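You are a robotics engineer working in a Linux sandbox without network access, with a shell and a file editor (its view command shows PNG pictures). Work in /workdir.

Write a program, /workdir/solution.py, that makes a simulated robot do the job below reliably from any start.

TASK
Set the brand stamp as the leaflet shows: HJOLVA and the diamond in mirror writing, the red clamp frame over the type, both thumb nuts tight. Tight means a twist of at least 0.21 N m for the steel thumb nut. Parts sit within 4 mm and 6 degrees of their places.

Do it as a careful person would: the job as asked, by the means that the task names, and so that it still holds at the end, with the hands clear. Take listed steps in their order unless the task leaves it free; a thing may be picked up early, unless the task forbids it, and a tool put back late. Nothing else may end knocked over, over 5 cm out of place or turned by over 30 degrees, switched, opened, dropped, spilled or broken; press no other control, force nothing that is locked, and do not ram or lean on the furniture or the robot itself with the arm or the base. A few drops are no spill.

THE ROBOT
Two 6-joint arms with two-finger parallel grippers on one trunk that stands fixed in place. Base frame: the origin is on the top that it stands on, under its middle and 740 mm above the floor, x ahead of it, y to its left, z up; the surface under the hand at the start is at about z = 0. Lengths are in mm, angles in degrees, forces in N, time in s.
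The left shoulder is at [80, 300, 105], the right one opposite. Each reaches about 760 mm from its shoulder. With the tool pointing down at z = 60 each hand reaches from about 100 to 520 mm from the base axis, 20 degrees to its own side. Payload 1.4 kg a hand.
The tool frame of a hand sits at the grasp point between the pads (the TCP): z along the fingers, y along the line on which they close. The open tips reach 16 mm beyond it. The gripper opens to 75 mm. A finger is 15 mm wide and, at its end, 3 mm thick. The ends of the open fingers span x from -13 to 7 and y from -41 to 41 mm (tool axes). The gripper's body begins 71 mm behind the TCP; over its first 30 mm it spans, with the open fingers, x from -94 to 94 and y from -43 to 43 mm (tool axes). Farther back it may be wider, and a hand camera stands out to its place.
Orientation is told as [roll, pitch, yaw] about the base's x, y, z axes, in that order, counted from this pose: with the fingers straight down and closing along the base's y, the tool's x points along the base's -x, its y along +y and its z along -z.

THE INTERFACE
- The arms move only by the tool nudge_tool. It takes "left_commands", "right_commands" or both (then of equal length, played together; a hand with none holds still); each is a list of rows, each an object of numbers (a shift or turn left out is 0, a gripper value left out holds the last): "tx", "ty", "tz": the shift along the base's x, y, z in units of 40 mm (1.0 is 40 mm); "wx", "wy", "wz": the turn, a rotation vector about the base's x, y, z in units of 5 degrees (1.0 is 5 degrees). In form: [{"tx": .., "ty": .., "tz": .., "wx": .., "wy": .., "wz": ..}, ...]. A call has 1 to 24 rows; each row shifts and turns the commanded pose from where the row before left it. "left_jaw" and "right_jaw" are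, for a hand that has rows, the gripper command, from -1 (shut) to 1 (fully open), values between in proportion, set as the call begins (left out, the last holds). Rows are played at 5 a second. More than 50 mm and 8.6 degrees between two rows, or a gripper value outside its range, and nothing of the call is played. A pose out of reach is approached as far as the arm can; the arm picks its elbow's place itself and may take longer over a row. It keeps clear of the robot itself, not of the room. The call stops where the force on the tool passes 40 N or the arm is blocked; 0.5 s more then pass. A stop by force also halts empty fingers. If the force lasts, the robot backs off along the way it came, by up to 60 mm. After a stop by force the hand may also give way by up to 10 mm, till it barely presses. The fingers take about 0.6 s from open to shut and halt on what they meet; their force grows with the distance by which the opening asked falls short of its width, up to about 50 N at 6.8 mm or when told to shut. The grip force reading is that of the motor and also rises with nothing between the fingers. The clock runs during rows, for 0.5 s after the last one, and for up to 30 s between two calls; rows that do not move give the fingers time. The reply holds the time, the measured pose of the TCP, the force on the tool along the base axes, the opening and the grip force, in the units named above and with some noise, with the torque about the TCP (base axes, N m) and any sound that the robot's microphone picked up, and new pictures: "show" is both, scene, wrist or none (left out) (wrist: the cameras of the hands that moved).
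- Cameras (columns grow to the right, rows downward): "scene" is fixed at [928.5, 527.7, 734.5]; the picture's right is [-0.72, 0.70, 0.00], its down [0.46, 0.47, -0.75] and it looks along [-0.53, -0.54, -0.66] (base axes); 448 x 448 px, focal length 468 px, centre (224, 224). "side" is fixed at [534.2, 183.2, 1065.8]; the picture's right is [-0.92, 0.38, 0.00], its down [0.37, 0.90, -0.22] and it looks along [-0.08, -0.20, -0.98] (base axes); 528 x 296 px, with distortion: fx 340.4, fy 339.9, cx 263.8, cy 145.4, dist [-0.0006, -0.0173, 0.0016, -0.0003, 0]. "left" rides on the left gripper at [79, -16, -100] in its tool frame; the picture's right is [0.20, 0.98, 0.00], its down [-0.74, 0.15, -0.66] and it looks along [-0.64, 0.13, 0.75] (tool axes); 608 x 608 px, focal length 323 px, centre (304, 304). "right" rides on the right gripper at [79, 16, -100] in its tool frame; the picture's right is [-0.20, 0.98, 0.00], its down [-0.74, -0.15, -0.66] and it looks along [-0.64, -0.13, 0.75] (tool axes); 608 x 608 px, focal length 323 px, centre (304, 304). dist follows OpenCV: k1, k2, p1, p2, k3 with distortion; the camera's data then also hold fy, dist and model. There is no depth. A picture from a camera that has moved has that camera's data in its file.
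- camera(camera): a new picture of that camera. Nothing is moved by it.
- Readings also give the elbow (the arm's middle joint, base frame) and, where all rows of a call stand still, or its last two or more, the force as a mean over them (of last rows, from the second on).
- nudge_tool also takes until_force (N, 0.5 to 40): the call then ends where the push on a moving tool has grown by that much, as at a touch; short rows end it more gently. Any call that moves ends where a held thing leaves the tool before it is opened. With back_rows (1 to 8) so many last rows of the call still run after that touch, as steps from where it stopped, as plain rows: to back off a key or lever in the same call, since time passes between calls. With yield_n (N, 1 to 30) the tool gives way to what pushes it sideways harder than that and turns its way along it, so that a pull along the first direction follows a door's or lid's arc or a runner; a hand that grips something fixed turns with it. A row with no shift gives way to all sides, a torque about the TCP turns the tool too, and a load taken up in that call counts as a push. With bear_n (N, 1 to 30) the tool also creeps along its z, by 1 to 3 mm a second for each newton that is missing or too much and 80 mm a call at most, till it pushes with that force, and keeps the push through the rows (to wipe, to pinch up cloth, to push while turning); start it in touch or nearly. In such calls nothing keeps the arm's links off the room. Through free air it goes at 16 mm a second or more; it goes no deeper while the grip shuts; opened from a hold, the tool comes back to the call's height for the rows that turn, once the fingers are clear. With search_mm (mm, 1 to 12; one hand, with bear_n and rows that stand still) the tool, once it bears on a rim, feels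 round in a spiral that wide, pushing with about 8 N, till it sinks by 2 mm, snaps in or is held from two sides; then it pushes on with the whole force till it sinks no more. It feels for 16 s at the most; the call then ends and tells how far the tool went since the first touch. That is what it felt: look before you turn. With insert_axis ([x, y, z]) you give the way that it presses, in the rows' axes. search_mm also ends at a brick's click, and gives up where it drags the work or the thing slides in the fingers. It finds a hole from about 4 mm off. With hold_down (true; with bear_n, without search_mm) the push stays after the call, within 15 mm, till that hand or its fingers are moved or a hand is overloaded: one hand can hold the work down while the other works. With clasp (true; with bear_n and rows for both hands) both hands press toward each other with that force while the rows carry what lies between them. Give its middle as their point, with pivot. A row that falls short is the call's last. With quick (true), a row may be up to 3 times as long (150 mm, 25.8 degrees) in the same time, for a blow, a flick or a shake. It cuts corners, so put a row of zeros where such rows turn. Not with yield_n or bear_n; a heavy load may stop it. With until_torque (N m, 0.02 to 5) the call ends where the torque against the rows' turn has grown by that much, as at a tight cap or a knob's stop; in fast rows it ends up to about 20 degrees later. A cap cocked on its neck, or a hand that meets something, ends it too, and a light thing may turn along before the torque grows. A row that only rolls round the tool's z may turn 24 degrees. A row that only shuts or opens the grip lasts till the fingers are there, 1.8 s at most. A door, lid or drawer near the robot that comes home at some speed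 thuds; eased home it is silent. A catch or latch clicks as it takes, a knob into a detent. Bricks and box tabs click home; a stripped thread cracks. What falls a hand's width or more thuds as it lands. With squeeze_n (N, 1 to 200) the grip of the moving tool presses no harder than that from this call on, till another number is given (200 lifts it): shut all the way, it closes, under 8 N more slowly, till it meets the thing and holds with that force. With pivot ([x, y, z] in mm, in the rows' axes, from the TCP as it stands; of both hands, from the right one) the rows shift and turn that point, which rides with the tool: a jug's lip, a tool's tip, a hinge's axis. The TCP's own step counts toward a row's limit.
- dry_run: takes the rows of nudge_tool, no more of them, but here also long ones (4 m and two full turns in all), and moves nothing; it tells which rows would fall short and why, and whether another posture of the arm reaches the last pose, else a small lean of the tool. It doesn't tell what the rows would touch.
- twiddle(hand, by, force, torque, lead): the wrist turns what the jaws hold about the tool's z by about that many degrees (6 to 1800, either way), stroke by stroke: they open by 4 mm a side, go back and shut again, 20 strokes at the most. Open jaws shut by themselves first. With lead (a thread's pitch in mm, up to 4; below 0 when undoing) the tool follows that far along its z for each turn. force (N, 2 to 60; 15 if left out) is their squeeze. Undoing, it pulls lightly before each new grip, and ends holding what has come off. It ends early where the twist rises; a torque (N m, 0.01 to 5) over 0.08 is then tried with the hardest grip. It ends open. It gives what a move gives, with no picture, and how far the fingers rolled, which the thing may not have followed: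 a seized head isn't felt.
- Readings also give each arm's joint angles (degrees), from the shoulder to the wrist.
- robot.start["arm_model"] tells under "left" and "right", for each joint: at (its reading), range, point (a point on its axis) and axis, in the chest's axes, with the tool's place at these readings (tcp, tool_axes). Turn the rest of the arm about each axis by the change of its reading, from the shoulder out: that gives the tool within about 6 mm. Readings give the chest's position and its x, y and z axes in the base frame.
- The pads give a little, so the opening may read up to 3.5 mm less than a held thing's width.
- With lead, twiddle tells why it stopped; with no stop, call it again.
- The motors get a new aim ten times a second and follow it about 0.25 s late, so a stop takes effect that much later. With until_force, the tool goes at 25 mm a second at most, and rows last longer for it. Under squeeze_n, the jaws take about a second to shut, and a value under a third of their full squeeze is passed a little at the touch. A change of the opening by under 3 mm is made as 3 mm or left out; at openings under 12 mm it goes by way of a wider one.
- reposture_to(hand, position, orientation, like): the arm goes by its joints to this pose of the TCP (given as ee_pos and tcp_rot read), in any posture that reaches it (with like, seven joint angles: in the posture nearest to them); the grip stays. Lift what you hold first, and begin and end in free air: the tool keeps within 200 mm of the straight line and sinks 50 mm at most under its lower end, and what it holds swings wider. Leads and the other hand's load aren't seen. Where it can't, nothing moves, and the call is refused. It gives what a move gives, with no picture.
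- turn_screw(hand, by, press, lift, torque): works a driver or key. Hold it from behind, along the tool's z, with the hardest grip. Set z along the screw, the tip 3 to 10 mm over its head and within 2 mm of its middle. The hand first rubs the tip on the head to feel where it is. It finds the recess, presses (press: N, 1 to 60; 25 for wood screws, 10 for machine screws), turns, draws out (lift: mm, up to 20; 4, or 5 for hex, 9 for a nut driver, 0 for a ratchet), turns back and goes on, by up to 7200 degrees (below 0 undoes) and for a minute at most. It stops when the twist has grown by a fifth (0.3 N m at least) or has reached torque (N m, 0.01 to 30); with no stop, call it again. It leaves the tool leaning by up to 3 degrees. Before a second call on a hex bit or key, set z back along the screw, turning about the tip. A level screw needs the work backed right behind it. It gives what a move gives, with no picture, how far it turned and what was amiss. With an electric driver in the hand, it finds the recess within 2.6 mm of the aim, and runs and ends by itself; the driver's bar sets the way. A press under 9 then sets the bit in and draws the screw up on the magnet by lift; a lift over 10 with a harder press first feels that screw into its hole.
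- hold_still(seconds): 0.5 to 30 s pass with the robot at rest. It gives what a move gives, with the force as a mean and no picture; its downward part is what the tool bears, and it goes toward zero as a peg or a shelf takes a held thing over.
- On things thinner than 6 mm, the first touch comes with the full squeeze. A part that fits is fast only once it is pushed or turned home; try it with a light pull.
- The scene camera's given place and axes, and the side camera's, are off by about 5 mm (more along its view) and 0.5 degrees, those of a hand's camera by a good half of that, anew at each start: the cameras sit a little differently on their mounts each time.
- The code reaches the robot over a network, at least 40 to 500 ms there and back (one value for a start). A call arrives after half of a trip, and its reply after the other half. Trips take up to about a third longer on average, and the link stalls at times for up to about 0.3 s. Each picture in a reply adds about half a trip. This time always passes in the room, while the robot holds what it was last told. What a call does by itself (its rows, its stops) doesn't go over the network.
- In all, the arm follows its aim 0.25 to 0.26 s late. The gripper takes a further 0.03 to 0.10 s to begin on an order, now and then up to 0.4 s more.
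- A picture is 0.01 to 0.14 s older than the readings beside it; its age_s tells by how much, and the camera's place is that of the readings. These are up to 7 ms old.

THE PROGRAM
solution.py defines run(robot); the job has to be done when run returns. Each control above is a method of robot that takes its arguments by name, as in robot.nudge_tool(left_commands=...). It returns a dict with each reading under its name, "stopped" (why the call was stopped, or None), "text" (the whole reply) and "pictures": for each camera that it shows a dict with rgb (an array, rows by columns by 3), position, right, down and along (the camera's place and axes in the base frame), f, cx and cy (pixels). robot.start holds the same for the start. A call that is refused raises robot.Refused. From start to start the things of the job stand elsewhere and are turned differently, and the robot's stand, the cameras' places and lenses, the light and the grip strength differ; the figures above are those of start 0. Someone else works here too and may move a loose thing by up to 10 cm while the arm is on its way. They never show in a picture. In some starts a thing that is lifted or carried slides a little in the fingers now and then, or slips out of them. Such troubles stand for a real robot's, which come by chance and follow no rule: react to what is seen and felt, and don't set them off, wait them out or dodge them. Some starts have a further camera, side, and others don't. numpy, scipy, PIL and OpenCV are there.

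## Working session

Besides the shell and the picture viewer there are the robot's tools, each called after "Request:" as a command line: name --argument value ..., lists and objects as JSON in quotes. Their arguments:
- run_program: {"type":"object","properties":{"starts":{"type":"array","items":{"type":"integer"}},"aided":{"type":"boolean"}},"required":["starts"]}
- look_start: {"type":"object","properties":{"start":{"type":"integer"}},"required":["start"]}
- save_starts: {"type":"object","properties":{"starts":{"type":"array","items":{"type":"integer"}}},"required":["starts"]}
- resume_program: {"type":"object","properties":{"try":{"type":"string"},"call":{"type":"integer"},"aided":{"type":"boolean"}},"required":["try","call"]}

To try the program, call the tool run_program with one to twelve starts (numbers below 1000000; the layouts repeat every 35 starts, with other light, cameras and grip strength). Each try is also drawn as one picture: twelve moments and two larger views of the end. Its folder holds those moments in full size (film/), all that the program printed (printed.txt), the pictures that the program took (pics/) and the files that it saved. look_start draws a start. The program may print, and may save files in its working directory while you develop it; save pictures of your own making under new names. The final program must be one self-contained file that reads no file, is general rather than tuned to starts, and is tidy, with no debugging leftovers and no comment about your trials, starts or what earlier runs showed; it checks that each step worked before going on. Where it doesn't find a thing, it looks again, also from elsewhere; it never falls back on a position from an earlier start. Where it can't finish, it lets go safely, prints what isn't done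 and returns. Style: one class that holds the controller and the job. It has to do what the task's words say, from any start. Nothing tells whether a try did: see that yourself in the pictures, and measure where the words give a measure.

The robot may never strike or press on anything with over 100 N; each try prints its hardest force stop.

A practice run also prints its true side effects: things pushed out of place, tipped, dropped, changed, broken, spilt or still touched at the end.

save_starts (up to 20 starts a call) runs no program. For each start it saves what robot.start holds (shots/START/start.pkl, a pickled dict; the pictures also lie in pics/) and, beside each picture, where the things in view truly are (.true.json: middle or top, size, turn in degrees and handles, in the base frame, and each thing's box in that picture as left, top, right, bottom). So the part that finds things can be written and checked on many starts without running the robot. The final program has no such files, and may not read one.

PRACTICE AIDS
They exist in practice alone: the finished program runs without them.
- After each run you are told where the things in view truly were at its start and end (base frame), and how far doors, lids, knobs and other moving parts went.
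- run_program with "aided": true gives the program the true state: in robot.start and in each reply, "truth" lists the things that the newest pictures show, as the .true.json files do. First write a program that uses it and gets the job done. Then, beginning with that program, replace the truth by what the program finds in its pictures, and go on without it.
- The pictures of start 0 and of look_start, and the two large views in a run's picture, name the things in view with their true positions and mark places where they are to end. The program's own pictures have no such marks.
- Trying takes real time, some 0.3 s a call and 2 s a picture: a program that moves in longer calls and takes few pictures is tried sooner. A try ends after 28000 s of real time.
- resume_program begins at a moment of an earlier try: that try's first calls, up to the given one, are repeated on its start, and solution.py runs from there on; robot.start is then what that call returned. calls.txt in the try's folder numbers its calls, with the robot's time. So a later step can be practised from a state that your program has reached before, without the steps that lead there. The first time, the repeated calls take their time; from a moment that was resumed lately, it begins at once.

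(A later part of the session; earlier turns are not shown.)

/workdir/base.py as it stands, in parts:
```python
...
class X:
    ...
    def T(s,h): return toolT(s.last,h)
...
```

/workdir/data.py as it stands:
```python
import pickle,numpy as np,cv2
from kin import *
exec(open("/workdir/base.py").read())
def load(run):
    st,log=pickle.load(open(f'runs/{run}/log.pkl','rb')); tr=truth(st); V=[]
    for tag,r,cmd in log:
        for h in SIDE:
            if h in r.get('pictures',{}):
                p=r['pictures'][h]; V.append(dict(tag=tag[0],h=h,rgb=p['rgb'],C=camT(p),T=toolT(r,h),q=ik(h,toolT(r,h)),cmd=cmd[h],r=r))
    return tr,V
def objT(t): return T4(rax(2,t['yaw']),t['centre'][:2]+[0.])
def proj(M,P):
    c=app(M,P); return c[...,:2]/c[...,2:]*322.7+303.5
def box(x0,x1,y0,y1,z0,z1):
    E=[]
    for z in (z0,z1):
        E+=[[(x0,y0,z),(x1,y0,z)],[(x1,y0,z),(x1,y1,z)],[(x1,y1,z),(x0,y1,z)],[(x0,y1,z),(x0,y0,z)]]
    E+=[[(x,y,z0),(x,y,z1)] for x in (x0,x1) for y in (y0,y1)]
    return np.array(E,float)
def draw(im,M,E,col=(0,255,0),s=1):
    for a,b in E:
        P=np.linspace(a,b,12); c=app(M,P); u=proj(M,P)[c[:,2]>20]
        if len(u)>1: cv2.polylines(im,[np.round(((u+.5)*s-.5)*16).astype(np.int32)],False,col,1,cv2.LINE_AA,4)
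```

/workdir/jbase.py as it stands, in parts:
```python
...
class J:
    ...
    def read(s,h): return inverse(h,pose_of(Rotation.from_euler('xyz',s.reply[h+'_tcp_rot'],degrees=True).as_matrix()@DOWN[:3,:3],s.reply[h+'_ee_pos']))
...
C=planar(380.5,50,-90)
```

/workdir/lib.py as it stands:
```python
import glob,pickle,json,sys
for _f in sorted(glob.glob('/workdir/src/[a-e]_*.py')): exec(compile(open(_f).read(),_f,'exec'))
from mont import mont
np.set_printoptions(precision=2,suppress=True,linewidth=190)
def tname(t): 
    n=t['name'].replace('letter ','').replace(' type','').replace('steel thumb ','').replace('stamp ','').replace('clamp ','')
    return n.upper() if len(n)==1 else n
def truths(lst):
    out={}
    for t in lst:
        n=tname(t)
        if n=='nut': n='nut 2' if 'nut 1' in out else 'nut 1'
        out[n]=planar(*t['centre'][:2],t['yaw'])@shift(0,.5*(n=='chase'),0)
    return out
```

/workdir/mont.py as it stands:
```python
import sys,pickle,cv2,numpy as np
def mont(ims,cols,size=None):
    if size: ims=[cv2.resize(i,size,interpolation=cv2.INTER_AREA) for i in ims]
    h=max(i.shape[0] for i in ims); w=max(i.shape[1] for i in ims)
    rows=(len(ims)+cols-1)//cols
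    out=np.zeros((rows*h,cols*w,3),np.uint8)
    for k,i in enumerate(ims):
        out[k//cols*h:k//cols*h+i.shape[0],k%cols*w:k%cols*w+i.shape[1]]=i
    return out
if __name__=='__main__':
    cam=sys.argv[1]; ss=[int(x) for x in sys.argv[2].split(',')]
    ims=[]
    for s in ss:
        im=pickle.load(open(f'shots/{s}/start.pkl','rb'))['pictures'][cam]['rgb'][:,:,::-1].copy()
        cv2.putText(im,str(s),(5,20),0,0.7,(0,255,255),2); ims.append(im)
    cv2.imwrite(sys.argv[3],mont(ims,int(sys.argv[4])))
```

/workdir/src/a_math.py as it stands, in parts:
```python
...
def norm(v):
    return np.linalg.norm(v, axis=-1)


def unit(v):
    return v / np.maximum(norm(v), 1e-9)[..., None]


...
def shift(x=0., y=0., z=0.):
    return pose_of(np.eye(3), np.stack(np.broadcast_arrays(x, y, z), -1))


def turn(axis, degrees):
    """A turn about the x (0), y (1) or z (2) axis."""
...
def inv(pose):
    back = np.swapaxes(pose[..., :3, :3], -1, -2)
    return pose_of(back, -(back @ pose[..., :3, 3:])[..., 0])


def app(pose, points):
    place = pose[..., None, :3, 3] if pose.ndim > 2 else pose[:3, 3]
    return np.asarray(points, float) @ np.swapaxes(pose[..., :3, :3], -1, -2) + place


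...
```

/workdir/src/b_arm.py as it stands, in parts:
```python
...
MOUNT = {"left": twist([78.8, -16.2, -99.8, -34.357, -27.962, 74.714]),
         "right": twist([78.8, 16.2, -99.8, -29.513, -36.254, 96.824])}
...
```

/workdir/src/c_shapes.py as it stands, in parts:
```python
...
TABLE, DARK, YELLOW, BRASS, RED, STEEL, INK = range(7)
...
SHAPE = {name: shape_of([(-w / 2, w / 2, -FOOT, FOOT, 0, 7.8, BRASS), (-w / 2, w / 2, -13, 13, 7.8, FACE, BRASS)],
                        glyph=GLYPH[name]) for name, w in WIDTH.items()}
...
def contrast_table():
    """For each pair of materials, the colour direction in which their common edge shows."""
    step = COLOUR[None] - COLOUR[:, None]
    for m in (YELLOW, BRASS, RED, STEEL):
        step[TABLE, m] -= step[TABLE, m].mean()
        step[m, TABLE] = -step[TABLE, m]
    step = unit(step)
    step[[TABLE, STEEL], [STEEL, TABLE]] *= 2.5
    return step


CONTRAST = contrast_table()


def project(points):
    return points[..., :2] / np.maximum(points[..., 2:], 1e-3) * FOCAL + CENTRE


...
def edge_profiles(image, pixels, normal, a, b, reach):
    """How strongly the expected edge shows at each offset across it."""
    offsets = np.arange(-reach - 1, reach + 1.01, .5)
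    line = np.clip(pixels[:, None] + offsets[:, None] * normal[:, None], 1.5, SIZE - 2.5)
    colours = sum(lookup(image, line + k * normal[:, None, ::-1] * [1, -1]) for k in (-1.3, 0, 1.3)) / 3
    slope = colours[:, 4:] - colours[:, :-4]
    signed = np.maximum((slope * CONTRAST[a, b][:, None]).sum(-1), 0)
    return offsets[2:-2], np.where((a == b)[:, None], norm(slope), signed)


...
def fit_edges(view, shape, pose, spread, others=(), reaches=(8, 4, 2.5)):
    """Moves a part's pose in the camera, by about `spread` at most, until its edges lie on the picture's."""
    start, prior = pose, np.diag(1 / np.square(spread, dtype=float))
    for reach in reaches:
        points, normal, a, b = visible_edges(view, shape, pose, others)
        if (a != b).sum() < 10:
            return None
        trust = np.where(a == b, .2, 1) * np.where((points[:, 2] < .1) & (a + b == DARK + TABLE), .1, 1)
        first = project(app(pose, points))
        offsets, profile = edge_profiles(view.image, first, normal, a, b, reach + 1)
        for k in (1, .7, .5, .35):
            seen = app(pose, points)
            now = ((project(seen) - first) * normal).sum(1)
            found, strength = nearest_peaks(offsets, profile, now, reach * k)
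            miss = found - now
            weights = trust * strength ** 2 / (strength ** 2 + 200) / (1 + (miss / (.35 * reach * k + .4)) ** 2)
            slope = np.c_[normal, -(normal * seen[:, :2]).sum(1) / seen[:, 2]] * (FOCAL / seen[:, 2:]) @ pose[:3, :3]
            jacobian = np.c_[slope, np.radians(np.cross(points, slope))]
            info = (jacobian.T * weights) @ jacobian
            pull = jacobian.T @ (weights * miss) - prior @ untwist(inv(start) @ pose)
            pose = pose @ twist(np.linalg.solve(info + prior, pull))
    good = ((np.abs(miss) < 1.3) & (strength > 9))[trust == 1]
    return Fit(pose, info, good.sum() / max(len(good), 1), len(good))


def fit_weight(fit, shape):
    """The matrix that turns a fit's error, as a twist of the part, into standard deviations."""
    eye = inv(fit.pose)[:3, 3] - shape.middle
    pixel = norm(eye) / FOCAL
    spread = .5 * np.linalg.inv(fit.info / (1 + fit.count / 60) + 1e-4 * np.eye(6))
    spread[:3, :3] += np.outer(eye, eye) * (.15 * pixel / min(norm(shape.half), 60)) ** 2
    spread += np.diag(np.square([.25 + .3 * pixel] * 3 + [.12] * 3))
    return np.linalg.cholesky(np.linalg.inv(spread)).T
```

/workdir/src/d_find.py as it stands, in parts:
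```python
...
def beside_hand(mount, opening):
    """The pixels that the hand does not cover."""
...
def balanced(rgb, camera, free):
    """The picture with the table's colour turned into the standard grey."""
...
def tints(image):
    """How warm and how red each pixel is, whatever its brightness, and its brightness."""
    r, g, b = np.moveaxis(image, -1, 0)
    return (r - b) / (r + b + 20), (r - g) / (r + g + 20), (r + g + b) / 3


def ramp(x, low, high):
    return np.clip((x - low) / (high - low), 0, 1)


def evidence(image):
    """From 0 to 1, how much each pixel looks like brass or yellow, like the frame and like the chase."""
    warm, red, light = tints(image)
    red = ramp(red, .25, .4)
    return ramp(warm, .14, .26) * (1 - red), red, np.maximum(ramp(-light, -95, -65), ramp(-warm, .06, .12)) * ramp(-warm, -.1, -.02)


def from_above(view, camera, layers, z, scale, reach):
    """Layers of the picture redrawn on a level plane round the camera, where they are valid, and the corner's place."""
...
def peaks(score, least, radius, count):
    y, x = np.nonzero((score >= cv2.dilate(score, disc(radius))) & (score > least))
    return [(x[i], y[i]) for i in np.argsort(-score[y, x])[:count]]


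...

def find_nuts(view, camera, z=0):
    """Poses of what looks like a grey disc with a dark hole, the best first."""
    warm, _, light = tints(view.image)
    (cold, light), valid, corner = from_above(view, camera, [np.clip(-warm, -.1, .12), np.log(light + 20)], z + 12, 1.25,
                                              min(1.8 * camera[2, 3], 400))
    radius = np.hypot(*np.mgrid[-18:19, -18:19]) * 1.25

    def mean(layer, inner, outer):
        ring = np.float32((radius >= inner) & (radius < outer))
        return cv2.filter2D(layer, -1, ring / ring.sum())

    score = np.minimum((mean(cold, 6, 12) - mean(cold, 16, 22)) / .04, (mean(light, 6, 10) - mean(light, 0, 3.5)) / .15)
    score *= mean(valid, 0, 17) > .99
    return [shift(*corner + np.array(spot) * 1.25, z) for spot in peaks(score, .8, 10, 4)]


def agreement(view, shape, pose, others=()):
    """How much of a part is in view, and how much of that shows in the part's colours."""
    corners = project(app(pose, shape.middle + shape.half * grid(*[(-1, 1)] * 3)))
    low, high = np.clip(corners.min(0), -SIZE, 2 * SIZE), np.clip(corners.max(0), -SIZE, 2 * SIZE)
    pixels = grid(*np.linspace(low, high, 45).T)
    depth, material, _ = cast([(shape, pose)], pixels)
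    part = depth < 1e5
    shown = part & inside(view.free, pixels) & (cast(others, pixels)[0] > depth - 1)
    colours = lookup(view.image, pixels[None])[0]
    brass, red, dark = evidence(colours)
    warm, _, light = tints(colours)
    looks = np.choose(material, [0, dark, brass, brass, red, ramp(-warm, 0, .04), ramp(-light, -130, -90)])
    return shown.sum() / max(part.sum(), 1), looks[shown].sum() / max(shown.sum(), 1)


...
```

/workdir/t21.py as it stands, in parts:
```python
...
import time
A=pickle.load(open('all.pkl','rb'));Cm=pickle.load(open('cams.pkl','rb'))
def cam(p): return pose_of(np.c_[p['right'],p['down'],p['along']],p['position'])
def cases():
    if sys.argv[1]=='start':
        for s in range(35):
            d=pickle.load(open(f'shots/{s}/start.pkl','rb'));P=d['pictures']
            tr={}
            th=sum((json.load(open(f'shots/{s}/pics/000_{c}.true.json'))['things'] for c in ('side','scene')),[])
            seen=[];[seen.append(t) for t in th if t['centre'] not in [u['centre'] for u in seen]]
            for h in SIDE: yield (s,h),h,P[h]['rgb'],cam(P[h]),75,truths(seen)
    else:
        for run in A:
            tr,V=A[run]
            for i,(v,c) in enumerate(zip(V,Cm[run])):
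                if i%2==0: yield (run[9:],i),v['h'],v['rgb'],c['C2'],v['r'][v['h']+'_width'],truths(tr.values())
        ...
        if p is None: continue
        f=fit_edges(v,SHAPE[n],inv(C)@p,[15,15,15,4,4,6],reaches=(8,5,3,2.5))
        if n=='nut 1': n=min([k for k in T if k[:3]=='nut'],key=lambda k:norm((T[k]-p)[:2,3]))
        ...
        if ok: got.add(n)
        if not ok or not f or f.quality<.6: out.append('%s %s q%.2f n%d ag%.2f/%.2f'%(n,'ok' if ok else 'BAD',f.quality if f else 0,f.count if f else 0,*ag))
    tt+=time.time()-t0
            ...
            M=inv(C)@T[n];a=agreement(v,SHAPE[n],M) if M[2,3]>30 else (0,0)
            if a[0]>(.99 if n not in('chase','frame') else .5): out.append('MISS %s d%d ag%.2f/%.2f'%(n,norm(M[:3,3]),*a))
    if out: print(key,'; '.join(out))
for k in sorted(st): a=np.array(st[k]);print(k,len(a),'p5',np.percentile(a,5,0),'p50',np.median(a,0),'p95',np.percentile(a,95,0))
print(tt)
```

```bash
cd /workdir && python3 - <<'E'
import re
s=open('t21.py').read()
s=s.replace("A=pickle.load(open('all.pkl','rb'));","")
s=s.replace("""        for run in A:
            tr,V=A[run]
""","""        import data
        for run in Cm:
            tr,V=data.load(run)
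""")
open('t21.py','w').write(s)
E
python3 t21.py cal
```

```text
('6', 0) nut 1 BAD q0.12 n56 ag1.00/0.98; nut 2 BAD q0.12 n56 ag1.00/0.97; nut 1 BAD q0.12 n56 ag1.00/0.84; MISS A d612 ag1.00/0.63; MISS J d506 ag1.00/0.69
('6', 2) nut 2 BAD q0.21 n57 ag1.00/0.73; nut 2 BAD q0.22 n55 ag1.00/0.93; nut 2 BAD q0.10 n58 ag1.00/0.83
('6', 4) nut 1 BAD q0.20 n56 ag1.00/0.76; MISS J d405 ag1.00/0.60; MISS nut 1 d257 ag1.00/0.87
('6', 6) diamond BAD q0.86 n28 ag1.00/0.85; nut 2 BAD q0.18 n56 ag1.00/0.76; nut 1 BAD q0.20 n55 ag1.00/0.86; nut 1 BAD q0.09 n56 ag1.00/0.93
('6', 8) nut 1 BAD q0.24 n51 ag1.00/0.98; nut 1 BAD q0.24 n51 ag1.00/0.98; nut 1 BAD q0.23 n52 ag1.00/0.97
('6', 10) nut 1 ok q0.55 n56 ag1.00/0.77; nut 1 BAD q0.12 n56 ag1.00/0.99; nut 2 BAD q0.11 n56 ag1.00/0.99; nut 2 BAD q0.12 n57 ag1.00/0.98; MISS L d613 ag1.00/0.68
('6', 12) diamond BAD q0.36 n28 ag0.95/0.43; nut 2 BAD q0.24 n51 ag1.00/0.97; nut 1 BAD q0.21 n56 ag1.00/0.97; nut 1 BAD q0.20 n45 ag1.00/0.97
('6', 14) frame BAD q0.60 n170 ag0.43/0.66; nut 1 BAD q0.33 n48 ag1.00/0.40; nut 1 BAD q0.02 n56 ag1.00/0.83; nut 1 BAD q0.07 n56 ag1.00/0.77
('6', 16) nut 2 BAD q0.16 n57 ag1.00/0.18; nut 2 BAD q0.30 n47 ag0.91/0.97; nut 2 BAD q0.16 n56 ag1.00/0.99; MISS A d291 ag1.00/0.82; MISS L d333 ag1.00/0.72
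('6', 18) nut 2 BAD q0.14 n56 ag1.00/0.20; nut 1 BAD q0.14 n59 ag1.00/0.42; MISS A d585 ag1.00/0.43; MISS V d169 ag1.00/0.85; MISS L d625 ag1.00/0.57; MISS J d475 ag1.00/0.48
('6', 20) chase ok q0.56 n96 ag0.64/0.67; nut 2 BAD q0.14 n59 ag1.00/0.14; MISS A d701 ag1.00/0.52; MISS J d602 ag1.00/0.46
('6', 24) nut 1 BAD q0.27 n56 ag1.00/0.30; nut 1 BAD q0.16 n56 ag1.00/0.81; nut 1 BAD q0.12 n56 ag1.00/0.76; nut 1 BAD q0.14 n56 ag1.00/0.36
('6', 26) nut 1 BAD q0.26 n58 ag1.00/0.41
('6', 28) chase BAD q0.29 n132 ag0.68/0.29
('6', 30) nut 1 BAD q0.25 n56 ag1.00/0.71; nut 2 BAD q0.25 n56 ag1.00/0.70; nut 2 BAD q0.21 n56 ag1.00/0.38; nut 1 BAD q0.19 n57 ag1.00/0.95; MISS nut 1 d451 ag1.00/0.49
('6', 32) nut 1 BAD q0.20 n56 ag1.00/0.96; nut 2 BAD q0.23 n57 ag1.00/0.79; nut 1 BAD q0.12 n56 ag1.00/0.97; nut 1 BAD q0.11 n56 ag1.00/0.96; MISS O d605 ag1.00/0.81; MISS nut 1 d438 ag1.00/0.66
('6', 34) nut 2 BAD q0.29 n56 ag1.00/0.30; nut 2 BAD q0.17 n41 ag1.00/0.31
('6', 36) diamond BAD q0.53 n36 ag0.33/0.63; nut 2 BAD q0.15 n46 ag0.81/0.22; nut 2 BAD q0.16 n56 ag1.00/0.97; nut 2 BAD q0.09 n56 ag1.00/0.98; MISS nut 1 d466 ag1.00/0.56
('6', 38) frame ok q0.31 n111 ag0.18/0.72; nut 1 BAD q0.24 n59 ag1.00/0.41; MISS O d360 ag1.00/0.90
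('6', 40) nut 1 BAD q0.23 n56 ag1.00/0.97; nut 2 BAD q0.21 n56 ag1.00/0.98; nut 2 BAD q0.21 n56 ag1.00/0.98; MISS V d451 ag1.00/0.78; MISS H d350 ag1.00/0.83; MISS frame d451 ag0.70/0.25; MISS nut 1 d416 ag1.00/0.58
('6', 42) nut 2 BAD q0.19 n53 ag1.00/0.44; nut 2 BAD q0.20 n55 ag1.00/0.97; nut 2 BAD q0.20 n56 ag1.00/0.97; nut 2 BAD q0.20 n55 ag1.00/0.97
('6', 44) L BAD q0.07 n46 ag1.00/0.20; nut 1 BAD q0.16 n55 ag1.00/0.92; nut 2 BAD q0.09 n54 ag1.00/0.94; nut 1 BAD q0.20 n55 ag1.00/0.93; nut 1 BAD q0.16 n55 ag1.00/0.94; MISS nut 1 d399 ag1.00/0.35
('6', 46) nut 2 BAD q0.30 n56 ag1.00/0.26; nut 2 BAD q0.15 n61 ag1.00/0.21; MISS chase d476 ag0.84/0.91; MISS V d584 ag1.00/0.70; MISS O d834 ag1.00/0.59; MISS J d333 ag1.00/0.88; MISS frame d500 ag0.66/0.20; MISS nut 2 d373 ag1.00/0.63
('6', 48) nut 1 BAD q0.30 n56 ag1.00/0.17; nut 1 BAD q0.16 n57 ag1.00/0.39; MISS V d213 ag1.00/0.89; MISS O d385 ag1.00/0.84; MISS nut 1 d371 ag1.00/0.84
('6', 50) nut 2 BAD q0.23 n56 ag1.00/0.36; nut 2 BAD q0.21 n56 ag1.00/0.67; nut 1 BAD q0.24 n58 ag1.00/0.84; nut 1 BAD q0.12 n56 ag1.00/0.64; MISS A d475 ag1.00/0.63; MISS J d385 ag1.00/0.76; MISS nut 1 d321 ag1.00/0.81
('6', 52) diamond BAD q0.12 n50 ag1.00/0.18; nut 1 BAD q0.29 n45 ag0.94/0.88; nut 1 BAD q0.31 n49 ag0.99/0.45
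('6', 54) chase ok q0.40 n95 ag0.08/0.92; nut 1 BAD q0.54 n56 ag1.00/0.35; nut 2 BAD q0.28 n58 ag1.00/0.19; nut 2 BAD q0.25 n59 ag1.00/0.21; nut 1 BAD q0.23 n60 ag1.00/0.88; MISS V d178 ag1.00/0.86; MISS O d402 ag1.00/0.79
('6', 56) nut 2 BAD q0.58 n52 ag1.00/0.37; nut 2 BAD q0.19 n58 ag1.00/0.28; MISS L d218 ag1.00/0.85
('6', 58) nut 2 BAD q0.31 n51 ag1.00/0.32; nut 2 BAD q0.32 n53 ag1.00/0.27
('16', 0) L BAD q0.30 n50 ag1.00/0.21; nut 1 BAD q0.25 n56 ag1.00/0.36; nut 2 BAD q0.23 n57 ag1.00/0.91; MISS diamond d459 ag1.00/0.73
('16', 2) J BAD q0.24 n41 ag1.00/0.22; nut 2 BAD q0.18 n55 ag1.00/0.95; nut 2 BAD q0.22 n54 ag1.00/0.96; nut 2 BAD q0.24 n54 ag1.00/0.96; MISS J d457 ag1.00/0.80
('16', 4) nut 2 BAD q0.32 n56 ag1.00/0.46; nut 2 BAD q0.10 n49 ag1.00/1.00; nut 2 BAD q0.07 n54 ag1.00/0.75; nut 2 BAD q0.21 n56 ag1.00/0.20; MISS L d203 ag1.00/0.71
('16', 6) MISS J d410 ag1.00/0.71
('16', 8) nut 2 BAD q0.20 n56 ag1.00/0.83; nut 2 BAD q0.30 n56 ag1.00/0.96; nut 1 BAD q0.38 n56 ag1.00/0.90; nut 2 BAD q0.20 n56 ag1.00/0.97
('16', 10) chase BAD q0.65 n72 ag0.44/0.01; nut 1 BAD q0.30 n56 ag1.00/0.41
('16', 12) nut 2 BAD q0.39 n57 ag1.00/0.39; nut 2 BAD q0.35 n57 ag1.00/0.28; nut 2 BAD q0.29 n55 ag1.00/0.32
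('16', 14) J BAD q0.16 n56 ag0.93/0.15; nut 2 BAD q0.20 n56 ag1.00/0.88; nut 2 BAD q0.44 n57 ag1.00/0.83; nut 2 BAD q0.21 n56 ag1.00/0.93; nut 2 BAD q0.27 n56 ag1.00/0.95; MISS V d463 ag1.00/0.83; MISS H d526 ag1.00/0.67
('16', 16) nut 1 BAD q0.51 n55 ag1.00/0.28; nut 1 BAD q0.38 n56 ag1.00/0.29; MISS V d198 ag1.00/0.81; MISS H d178 ag1.00/0.89
('16', 18) MISS J d187 ag1.00/0.90
('16', 20) nut 2 BAD q0.64 n56 ag1.00/0.25; nut 2 BAD q0.20 n56 ag1.00/0.98; nut 2 BAD q0.21 n56 ag1.00/0.99; nut 2 BAD q0.30 n56 ag1.00/0.29; MISS diamond d327 ag1.00/0.73; MISS nut 2 d432 ag1.00/0.50
('16', 22) nut 2 BAD q0.25 n52 ag1.00/0.97; nut 2 BAD q0.18 n55 ag1.00/0.37; nut 2 BAD q0.18 n57 ag1.00/0.98; MISS J d299 ag1.00/0.71
('16', 24) nut 2 BAD q0.25 n53 ag1.00/0.98; nut 2 BAD q0.15 n55 ag1.00/0.97; nut 2 BAD q0.18 n55 ag1.00/0.98; nut 2 BAD q0.18 n55 ag1.00/0.97
('16', 26) diamond BAD q0.21 n39 ag1.00/0.36; nut 2 BAD q0.35 n57 ag1.00/0.25; nut 2 BAD q0.18 n55 ag1.00/0.97; nut 2 BAD q0.16 n55 ag1.00/0.97
('16', 28) nut 2 BAD q0.21 n56 ag1.00/0.49; nut 2 BAD q0.30 n56 ag1.00/0.23; nut 2 BAD q0.20 n56 ag1.00/0.97; MISS J d384 ag1.00/0.73
('16', 30) J BAD q0.38 n42 ag0.99/0.77; J BAD q0.18 n39 ag1.00/0.12; nut 1 BAD q0.28 n54 ag1.00/0.46; nut 1 BAD q0.13 n55 ag1.00/0.53; nut 2 BAD q0.23 n56 ag1.00/0.98; MISS chase d397 ag0.70/0.75
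('16', 32) nut 1 BAD q0.18 n56 ag1.00/0.33
('16', 34) diamond BAD q0.21 n34 ag1.00/0.43; nut 2 BAD q0.21 n56 ag1.00/0.98; nut 2 BAD q0.20 n55 ag1.00/0.97; nut 2 BAD q0.18 n55 ag1.00/0.97; nut 2 BAD q0.36 n56 ag1.00/0.16; MISS L d421 ag1.00/0.68; MISS O d509 ag1.00/0.87; MISS H d566 ag1.00/0.85; MISS frame d339 ag0.54/0.69; MISS nut 1 d589 ag1.00/0.40
('16', 36) nut 1 BAD q0.20 n46 ag1.00/0.25; nut 1 BAD q0.15 n60 ag1.00/0.88; MISS frame d222 ag0.99/0.43; MISS nut 1 d454 ag1.00/0.37
('16', 38) nut 2 BAD q0.30 n57 ag1.00/0.21; MISS chase d426 ag0.84/0.85; MISS A d432 ag1.00/0.85; MISS O d644 ag1.00/0.52; MISS J d207 ag1.00/0.84; MISS H d706 ag1.00/0.83; MISS frame d452 ag1.00/0.19; MISS nut 1 d734 ag1.00/0.39
('16', 40) nut 2 BAD q0.74 n57 ag1.00/0.48; nut 2 BAD q0.09 n57 ag1.00/0.98; nut 2 BAD q0.14 n58 ag1.00/0.98; nut 2 BAD q0.11 n56 ag1.00/0.71
('16', 42) J BAD q0.29 n56 ag1.00/0.27; nut 2 BAD q0.21 n56 ag1.00/0.88; nut 2 BAD q0.22 n60 ag1.00/0.81; nut 2 BAD q0.36 n45 ag1.00/0.80; nut 2 BAD q0.23 n56 ag1.00/0.85; MISS V d529 ag1.00/0.83; MISS H d587 ag1.00/0.87
('16', 44) nut 2 BAD q0.57 n56 ag1.00/0.17; nut 2 BAD q0.21 n56 ag1.00/0.88; nut 2 BAD q0.15 n55 ag1.00/0.95; nut 2 BAD q0.27 n56 ag1.00/0.98
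('16', 46) nut 2 BAD q0.28 n57 ag1.00/0.18
('16', 48) nut 2 BAD q0.20 n54 ag1.00/0.97; nut 2 BAD q0.18 n56 ag1.00/0.99; nut 2 BAD q0.24 n54 ag1.00/0.97; nut 2 BAD q0.30 n54 ag1.00/0.98
('16', 50) nut 2 BAD q0.21 n57 ag1.00/0.48; nut 2 BAD q0.26 n57 ag1.00/0.22; nut 2 BAD q0.30 n57 ag1.00/0.24
('16', 54) L BAD q0.19 n80 ag1.00/0.22; diamond BAD q0.28 n29 ag1.00/0.43; nut 2 BAD q0.28 n53 ag1.00/0.98; nut 2 BAD q0.18 n55 ag1.00/0.97; nut 2 BAD q0.22 n55 ag1.00/0.96; nut 2 BAD q0.20 n54 ag1.00/0.98; MISS V d463 ag1.00/0.77; MISS frame d303 ag0.60/0.76
('16', 56) L BAD q0.25 n40 ag1.00/0.39; nut 2 BAD q0.31 n55 ag1.00/0.32; nut 2 BAD q0.26 n50 ag1.00/0.96; nut 2 BAD q0.17 n52 ag1.00/0.95; nut 2 BAD q0.24 n50 ag1.00/0.94
('25', 0) L BAD q0.26 n42 ag1.00/0.54; nut 2 BAD q0.19 n57 ag1.00/0.89; nut 2 BAD q0.12 n56 ag1.00/0.91; nut 2 BAD q0.11 n56 ag1.00/0.91; nut 1 BAD q0.18 n57 ag1.00/0.90; MISS nut 2 d474 ag1.00/0.75
('25', 2) nut 1 BAD q0.35 n57 ag1.00/0.98; nut 1 BAD q0.20 n44 ag0.83/0.99; nut 1 BAD q0.12 n57 ag1.00/0.74; nut 1 BAD q0.07 n57 ag1.00/0.74; MISS nut 2 d390 ag1.00/0.83
('25', 4) O BAD q0.68 n75 ag1.00/0.83; nut 2 BAD q0.25 n57 ag1.00/0.32; nut 2 BAD q0.29 n56 ag1.00/0.75; nut 1 BAD q0.19 n54 ag1.00/0.92; nut 2 BAD q0.15 n55 ag1.00/0.95; MISS O d327 ag1.00/0.89; MISS nut 2 d417 ag1.00/0.24
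('25', 6) nut 1 ok q0.50 n56 ag1.00/0.44; nut 1 BAD q0.19 n54 ag1.00/0.96; nut 1 BAD q0.24 n54 ag1.00/0.97; nut 2 BAD q0.23 n56 ag1.00/0.89; MISS L d350 ag1.00/0.76
('25', 8) J BAD q0.57 n40 ag1.00/0.77; nut 2 ok q0.53 n57 ag1.00/0.41; nut 2 BAD q0.21 n56 ag1.00/0.78; nut 1 BAD q0.25 n56 ag1.00/0.95; nut 1 BAD q0.07 n56 ag1.00/0.90; MISS nut 1 d527 ag1.00/0.59
('25', 10) nut 1 BAD q0.59 n58 ag1.00/0.31; nut 1 BAD q0.39 n56 ag1.00/0.21; nut 1 BAD q0.25 n57 ag1.00/0.30; nut 1 BAD q0.18 n57 ag1.00/0.17; MISS V d186 ag1.00/0.89; MISS O d383 ag1.00/0.86; MISS H d411 ag1.00/0.77; MISS nut 1 d465 ag1.00/0.54
('25', 12) O BAD q0.47 n131 ag1.00/0.88; nut 1 BAD q0.75 n56 ag1.00/0.53; MISS O d161 ag1.00/0.95; MISS H d206 ag1.00/0.94
('25', 14) nut 1 BAD q0.30 n54 ag1.00/0.45
('25', 16) nut 2 BAD q0.54 n57 ag1.00/0.43; nut 2 BAD q0.30 n60 ag1.00/0.20; MISS nut 2 d286 ag1.00/0.69
('25', 18) frame ok q0.32 n117 ag0.75/0.62; nut 2 BAD q0.27 n56 ag1.00/0.40; nut 2 BAD q0.09 n56 ag1.00/0.72; nut 1 BAD q0.10 n60 ag1.00/0.90; nut 2 BAD q0.25 n56 ag1.00/0.74; MISS diamond d588 ag1.00/0.69; MISS A d407 ag1.00/0.89; MISS J d489 ag1.00/0.76
('25', 20) chase BAD q1.00 n17 ag0.14/0.95; nut 2 BAD q0.57 n56 ag1.00/0.27; MISS diamond d616 ag1.00/0.02; MISS nut 2 d388 ag1.00/0.28
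('25', 22) nut 2 BAD q0.20 n55 ag1.00/0.88; nut 1 ok q0.25 n56 ag1.00/0.31; nut 1 BAD q0.27 n55 ag1.00/0.95; nut 2 BAD q0.20 n56 ag1.00/0.81
('25', 24) nut 2 BAD q0.16 n56 ag1.00/0.95; nut 2 BAD q0.18 n55 ag1.00/0.95; nut 1 BAD q0.13 n54 ag1.00/0.97
('25', 26) diamond BAD q0.32 n66 ag1.00/0.12; frame ok q0.57 n258 ag0.88/0.86; nut 2 BAD q0.20 n56 ag1.00/0.32; nut 2 BAD q0.20 n50 ag0.98/0.25
('25', 28) frame ok q0.59 n143 ag0.58/0.93; nut 2 BAD q0.19 n54 ag1.00/0.94; nut 2 BAD q0.20 n54 ag1.00/0.96; nut 1 BAD q0.24 n54 ag1.00/0.99; nut 1 BAD q0.19 n52 ag1.00/0.93
('25', 30) nut 2 BAD q0.47 n55 ag1.00/0.38; nut 2 BAD q0.22 n55 ag1.00/0.95; nut 2 BAD q0.29 n55 ag1.00/0.64; MISS V d481 ag1.00/0.78; MISS O d685 ag1.00/0.84; MISS H d724 ag1.00/0.84
('25', 32) nut 2 BAD q0.23 n56 ag1.00/0.97; nut 2 BAD q0.18 n56 ag1.00/0.97; nut 1 BAD q0.21 n56 ag1.00/1.00; nut 2 BAD q0.23 n56 ag1.00/0.96; MISS V d384 ag1.00/0.85; MISS O d560 ag1.00/0.81; MISS H d611 ag1.00/0.79; MISS nut 1 d576 ag1.00/0.47
('25', 34) MISS chase d305 ag0.55/0.97
('25', 36) nut 2 BAD q0.48 n56 ag1.00/0.31; nut 2 BAD q0.25 n56 ag1.00/0.91; nut 2 BAD q0.15 n54 ag1.00/0.31; nut 2 BAD q0.34 n56 ag1.00/0.91; MISS nut 2 d383 ag1.00/0.77
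('25', 38) nut 1 BAD q0.16 n55 ag1.00/0.83; nut 2 BAD q0.25 n57 ag1.00/0.77; nut 2 BAD q0.16 n56 ag1.00/0.81; nut 2 BAD q0.16 n56 ag1.00/0.77
('25', 40) J BAD q0.65 n60 ag1.00/0.77; nut 2 BAD q0.12 n57 ag1.00/0.85; nut 1 BAD q0.20 n56 ag1.00/0.98; nut 2 BAD q0.16 n57 ag1.00/0.98; nut 2 BAD q0.18 n56 ag1.00/0.96; MISS L d319 ag0.99/0.84; MISS nut 1 d514 ag1.00/0.50
('25', 42) nut 2 BAD q0.17 n53 ag1.00/0.97; nut 2 BAD q0.16 n55 ag1.00/0.98; nut 2 BAD q0.20 n55 ag1.00/0.97; nut 2 BAD q0.13 n54 ag1.00/0.97; MISS nut 1 d536 ag1.00/0.64
('25', 44) nut 2 BAD q0.30 n56 ag1.00/0.71; nut 2 BAD q0.16 n56 ag1.00/0.56; nut 2 BAD q0.21 n56 ag1.00/0.30; nut 1 BAD q0.18 n56 ag1.00/0.68; MISS nut 1 d457 ag1.00/0.40; MISS nut 2 d353 ag1.00/0.31
('25', 46) nut 2 BAD q0.65 n54 ag1.00/0.38; nut 2 BAD q0.12 n56 ag1.00/0.43; nut 2 BAD q0.14 n58 ag1.00/0.41; nut 2 BAD q0.14 n58 ag1.00/0.64; MISS diamond d345 ag1.00/0.83; MISS J d253 ag1.00/0.86; MISS nut 2 d282 ag1.00/0.62
('25', 48) nut 2 BAD q0.27 n56 ag1.00/0.23
('25', 50) L BAD q0.30 n88 ag1.00/0.21; frame ok q0.51 n88 ag0.31/0.87; nut 2 BAD q0.35 n51 ag1.00/0.30
('25', 54) nut 1 BAD q0.18 n56 ag1.00/0.97; nut 1 BAD q0.25 n56 ag1.00/0.98; nut 2 BAD q0.20 n55 ag1.00/0.92; nut 2 BAD q0.22 n55 ag1.00/0.98; MISS V d370 ag1.00/0.83; MISS nut 1 d570 ag1.00/0.40
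('25', 56) nut 2 BAD q0.30 n54 ag1.00/0.33; nut 1 BAD q0.21 n52 ag1.00/0.91; nut 2 BAD q0.27 n48 ag1.00/0.96
('cha', np.False_) 3 p5 [  0.32  22.5    0.17   0.04 104.7    0.98  11.37 101.91] p50 [  0.65  72.     0.44   0.29 687.1    1.81  91.24 696.16] p95 [  0.97 126.     0.66   0.88 700.93   3.2   92.41 711.66]
('cha', np.True_) 60 p5 [ 0.63 73.1   0.08  0.77  0.2   0.03  0.02  0.57] p50 [  0.94 201.5    0.96   0.96   1.26   0.77   0.29   2.28] p95 [  1.   303.4    1.     0.98  19.72   4.83   0.83  22.07]
('fra', np.False_) 1 p5 [  0.6  170.     0.43   0.66  48.12  32.56   1.96  36.29] p50 [  0.6  170.     0.43   0.66  48.12  32.56   1.96  36.29] p95 [  0.6  170.     0.43   0.66  48.12  32.56   1.96  36.29]
('fra', np.True_) 22 p5 [ 0.33 33.45  0.09  0.72  0.69  0.07  0.06  0.76] p50 [  0.92 151.     0.71   0.89   2.03   1.21   0.31   4.21] p95 [  0.99 303.05   1.     0.96  16.11  10.33   1.56  14.49]
('nut', np.False_) 238 p5 [  0.1   49.85   1.     0.21 102.74   0.3    0.    99.5 ] p50 [  0.21  56.     1.     0.88 208.78   5.49   0.   211.79] p95 [  0.47  58.     1.     0.98 325.18  22.49   0.   313.11]
('nut', np.True_) 20 p5 [ 0.49 54.    1.    0.4   1.04  0.76  0.    0.95] p50 [ 0.7  56.    1.    0.73  4.52  3.07  0.    3.1 ] p95 [ 0.82 59.1   1.    0.91 10.52  6.81  0.    6.61]
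('type', np.False_) 23 p5 [ 0.12 28.1   0.93  0.12 11.12  0.65 18.56  2.38] p50 [  0.29  42.     1.     0.39 307.47   4.7   61.06 305.6 ] p95 [  0.68  87.2    1.     0.85 473.47  14.77 124.25 472.72]
('type', np.True_) 82 p5 [ 0.79 33.05  1.    0.62  0.62  0.07  0.04  0.17] p50 [ 0.97 70.    1.    0.82  2.38  2.09  0.36  0.67] p95 [  1.   116.8    1.     0.93   7.39   5.11   1.04   1.74]
25.633515119552612
```

```bash
cd /workdir && cat > t22.py <<'E'
exec(open('/workdir/lib.py').read())
import data
Cm=pickle.load(open('cams.pkl','rb'));L={r[9:]:data.load(r) for r in Cm}
ims=[]
for s,i,n in [('6',18,'V'),('6',54,'V'),('16',16,'H'),('16',18,'J'),('25',12,'O'),('25',40,'L'),('16',4,'L'),('6',4,'nut 1'),('6',50,'nut 1'),('25',16,'nut 2'),('25',46,'nut 2'),('25',22,'nut 1'),('16',36,'frame'),('6',40,'frame'),('16',30,'chase'),('25',34,'chase')]:
    tr,V=L[s];v=V[i];C=Cm['006_start'+s][i]['C2'];T=truths(tr.values());h=v['h']
    free=beside_hand(MOUNT[h],v['r'][h+'_width']);img=balanced(v['rgb'],C,free)
    M=inv(C)@T[n];u=project(app(M,SHAPE[n].middle));r=int(FOCAL*norm(SHAPE[n].half)*1.5/M[2,3])
    c=cv2.resize(cv2.getRectSubPix(img,(2*r,2*r),tuple(u)),(180,180),interpolation=cv2.INTER_CUBIC)
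    ev=np.dstack(evidence(c))*255
    ims.append(np.clip(np.vstack([c[...,::-1],ev[...,[2,0,1]]]),0,255).astype(np.uint8))
cv2.imwrite('v/a.png',mont(ims,8))
E
rm -f v/a.png; python3 t22.py
```

```text
(no output)
```

View /workdir/v/a.png

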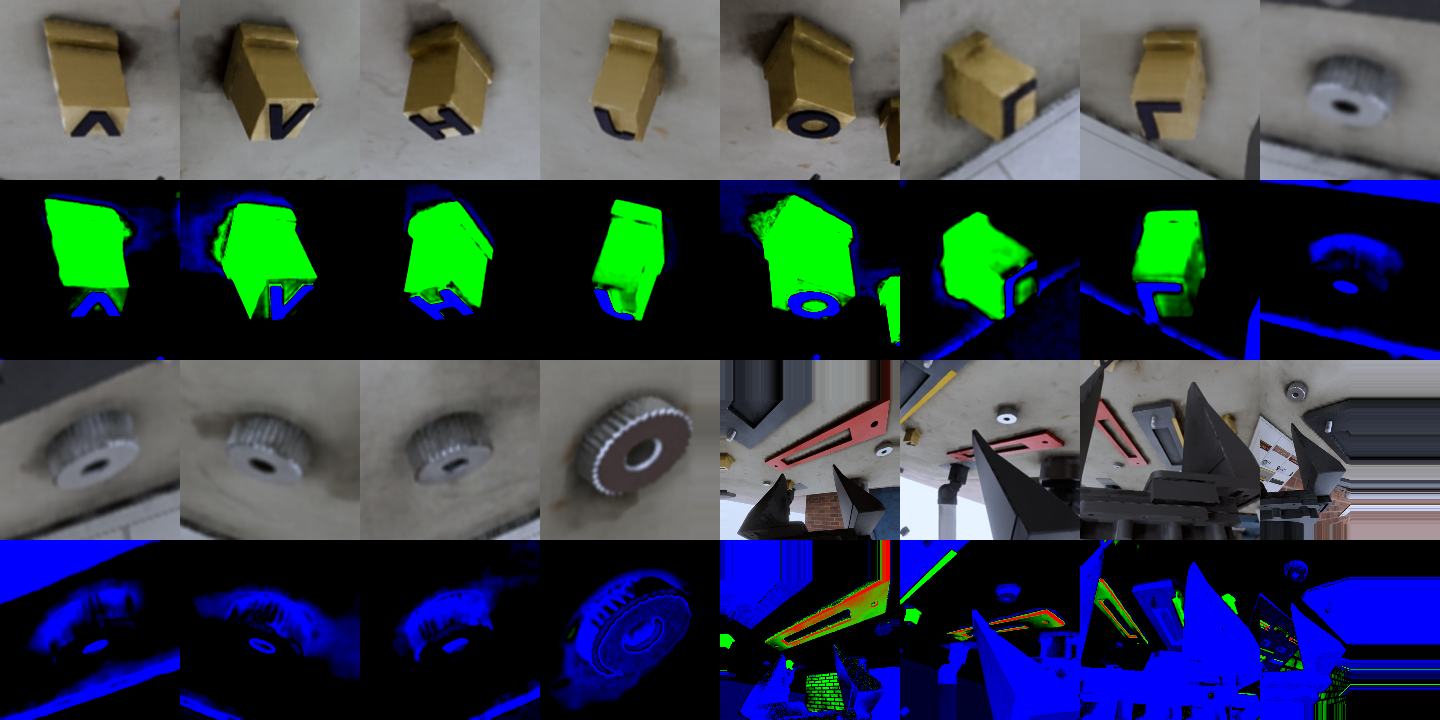

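```bash
cd /workdir && python3 - <<'E'
s=open('src/d_find.py').read()
s=s.replace("return (r - b) / (r + b + 20), (r - g) / (r + g + 20), (r + g + b) / 3","return (r - b) / (r + b + 20), (r - g - .6 * np.maximum(g - b, 0)) / (r + g + 20), (r + g + b) / 3")
s=s.replace("red = ramp(red, .25, .4)","red = ramp(red, .12, .22)")
a=s.index("def find_nuts");b=s.index("def agreement")
s=s[:a]+'''def find_nuts(view, camera, z=0):
    """Poses of what looks like a disc with a hole, the best first. Steel mirrors the room, so only its edges count."""
    brass, red, _ = evidence(view.image)
    (coloured, *layers), valid, corner = from_above(view, camera, [brass + red, *np.moveaxis(view.image @ STEEL_BOOST, -1, 0)],
                                                    z + 12, 1, min(1.8 * camera[2, 3], 400))
    slopes = [cv2.Sobel(layer, -1, 1, 0) + 1j * cv2.Sobel(layer, -1, 0, 1) for layer in layers]
    edges = sum(s * s for s in slopes) / (sum(np.abs(s) ** 2 for s in slopes) + 35 ** 2)
    y, x = np.mgrid[-17:18, -17:18]

    def ring(layer, radius, width, around=1):
        weights = np.exp(-.5 * ((np.hypot(x, y) - radius) / width) ** 2)
        return cv2.filter2D(layer, -1, np.float32(weights * around / weights.sum()))

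    def circle(radius, width):
        angle = 2 * np.arctan2(y, x)
        return ring(np.float32(edges.real), radius, width, np.cos(angle)) + ring(np.float32(edges.imag), radius, width, np.sin(angle))

    score = np.minimum(circle(4.4, .8), 1.5 * circle(13.7, 1)) * (ring(valid, 14, 2) > .99) * (ring(coloured, 10, 4) < .25)
    return [shift(*corner + spot, z) for spot in peaks(score, .33, 12, 3)]


'''+s[b:]
s=s.replace("brass, red, ramp(-warm, 0, .04), ramp(-light, -130, -90)])","brass, red, 1 - brass - red, ramp(-light, -130, -90)])").replace("""    warm, _, light = tints(colours)
""","""    light = colours.mean(1)
""")
open('src/d_find.py','w').write(s)
s=open('src/c_shapes.py').read()
s=s.replace("""    for m in (YELLOW, BRASS, RED, STEEL):""","""    for m in (YELLOW, BRASS, RED):""").replace("""    step = unit(step)
    step[[TABLE, STEEL], [STEEL, TABLE]] *= 2.5
    return step
""","""    return unit(step)
""").replace("CONTRAST = contrast_table()\n","CONTRAST = contrast_table()\nSTEEL_BOOST = np.float32(2 * np.eye(3) - .5)             # halves brightness and doubles tint\n")
s=s.replace("""    return offsets[2:-2], np.where((a == b)[:, None], norm(slope), signed)""","""    steel = ((a == STEEL) | (b == STEEL))[:, None]
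    return offsets[2:-2], np.where(steel, norm(slope @ STEEL_BOOST), np.where((a == b)[:, None], norm(slope), signed))""")
s=s.replace("""        if (a != b).sum() < 10:
            return None
        trust = np.where(a == b, .2, 1) * np.where((points[:, 2] < .1) & (a + b == DARK + TABLE), .1, 1)
""","""        trust = np.where((a == b) & (a != STEEL), .2, 1)
        trust *= np.where((points[:, 2] < .1) & (np.minimum(a, b) == TABLE) & np.isin(a + b, (DARK, STEEL)), .1, 1)
        if (trust == 1).sum() < 10:
            return None
""")
s=s.replace('''def fit_weight(''','''def best_fit(view, shape, poses, spread, others=(), reaches=(8, 5, 3, 2.5)):
    """The best fit from several starting poses."""
    best = None
    for pose in poses:
        fit = fit_edges(view, shape, pose, spread, others, reaches)
        if fit and (best is None or fit.quality > best.quality):
            best = fit
        if best and best.quality > .86:
            break
    return best


def fit_weight(''')
open('src/c_shapes.py','w').write(s)
s=open('t21.py').read()
s=s.replace("f=fit_edges(v,SHAPE[n],inv(C)@p,[15,15,15,4,4,6],reaches=(8,5,3,2.5))","f=best_fit(v,SHAPE[n],inv(C)@p@turn(2,[0,15,-15,30,-30] if n=='O' else [0]),[15,15,15,4,4,6] if n[0]!='n' else [8,8,5,2,2,1])")
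s=s.replace("if not ok or not f or f.quality<.6:","if (not ok and f and f.quality>.5 and ag[1]>.55) or (ok and ag[0]>.5 and f.quality<.6):")
s=s.replace("if a[0]>(.99 if n not in('chase','frame') else .5):","if a[0]>(.99 if n not in('chase','frame') else .6) and norm(M[:3,3])<480 and (C[2,3]-2*SHAPE[n].half[2])/norm(M[:3,3])>.52:")
s=s.replace("print(k,len(a),'p5',np.percentile(a,5,0),'p50',np.median(a,0),'p95',np.percentile(a,95,0))","print(k[0],len(a),*([np.percentile(a,5,0)[:4],np.median(a,0),np.percentile(a,90,0)[4:]] if k[1] else ['bad']))")
open('t21.py','w').write(s)
E
python3 t21.py cal | cut -c1-200 | tail -40;python3 t21.py start | cut -c1-200 | tail -30
```

```text
('6', 6) diamond BAD q0.86 n28 ag1.00/0.85
('6', 14) frame BAD q0.57 n177 ag0.43/0.92
('6', 28) nut 1 BAD q0.75 n53 ag1.00/0.63
('6', 36) diamond BAD q0.53 n36 ag0.33/0.63
('6', 40) frame ok q0.57 n94 ag0.70/0.79
('16', 4) MISS L d203 ag1.00/0.71
('16', 16) nut 1 BAD q0.65 n52 ag1.00/0.61
('16', 20) nut 2 BAD q0.69 n52 ag1.00/0.88
('16', 26) nut 2 BAD q0.54 n52 ag1.00/0.77
('16', 32) nut 1 BAD q0.63 n52 ag0.91/0.80
('16', 34) nut 2 BAD q0.85 n52 ag1.00/0.61
('16', 36) MISS nut 2 d262 ag1.00/0.99
('16', 38) nut 2 BAD q0.56 n52 ag1.00/0.61
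('16', 44) nut 2 BAD q0.78 n51 ag1.00/0.67
('25', 4) O BAD q0.74 n58 ag0.98/0.84; MISS O d327 ag1.00/0.89
('25', 6) MISS L d350 ag1.00/0.76
('25', 8) J BAD q0.57 n40 ag1.00/0.77
('25', 18) frame ok q0.32 n117 ag0.75/0.82
('25', 20) chase BAD q1.00 n17 ag0.14/0.95
('25', 22) MISS nut 1 d271 ag0.99/0.98
('25', 26) frame ok q0.57 n258 ag0.88/0.96
('25', 40) J BAD q0.65 n60 ag1.00/0.77
cha 3 bad
cha 60 [ 0.64 75.    0.08  0.77] [  0.92 204.5    0.96   0.96   1.44   0.75   0.27   2.23] [17.73  4.17  0.52 18.89]
fra 3 bad
fra 27 [ 0.46 62.5   0.11  0.82] [  0.84 153.     0.67   0.97   2.05   1.63   0.33   3.65] [11.58  6.25  0.98 10.55]
nut 45 bad
nut 22 [ 0.93 48.15  1.    0.99] [ 1.   52.    1.    1.    1.47  0.87  0.    0.72] [4.59 2.71 0.   2.15]
type 16 bad
type 83 [ 0.79 33.1   1.    0.63] [ 0.97 70.    1.    0.82  2.37  2.07  0.35  0.67] [5.84 4.5  0.85 1.42]
27.664017915725708
(3, 'right') nut 1 BAD q0.75 n52 ag1.00/0.68
(5, 'right') MISS A d269 ag1.00/0.53
(7, 'left') chase BAD q0.94 n32 ag0.18/0.78
(10, 'left') nut 1 BAD q0.65 n52 ag1.00/0.63
(11, 'right') MISS A d245 ag0.99/0.53
(13, 'left') nut 1 BAD q0.53 n53 ag1.00/0.72
(16, 'left') nut 1 BAD q0.52 n52 ag1.00/0.72
(18, 'left') MISS nut 1 d378 ag1.00/1.00
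(20, 'left') nut 1 BAD q0.70 n54 ag1.00/0.79
(21, 'left') nut 1 BAD q0.69 n52 ag1.00/0.59
(23, 'left') MISS A d345 ag1.00/0.13
(23, 'right') MISS nut 2 d240 ag1.00/0.97
(30, 'left') chase BAD q0.90 n71 ag0.29/0.89
(34, 'right') MISS V d356 ag1.00/0.29
cha 20 bad
cha 17 [ 0.52 48.2   0.15  0.85] [  0.85 106.     0.32   0.95   8.5    6.27   1.73  14.38] [20.06 12.67  3.76 22.01]
fra 4 bad
fra 11 [ 0.38 68.    0.1   0.8 ] [  0.96 141.     0.21   0.99   8.76   4.     1.25  10.75] [16.54  9.48  4.4  28.57]
nut 19 bad
nut 19 [ 0.86 52.    1.    0.99] [ 0.98 53.    1.    1.    6.48  2.47  0.    5.84] [13.4   8.51  0.   13.57]
type 6 bad
type 59 [ 0.84 47.8   1.    0.53] [ 0.97 71.    1.    0.79  6.78  4.96  1.7   7.35] [13.12 10.33  3.16 13.83]
25.696433544158936
```

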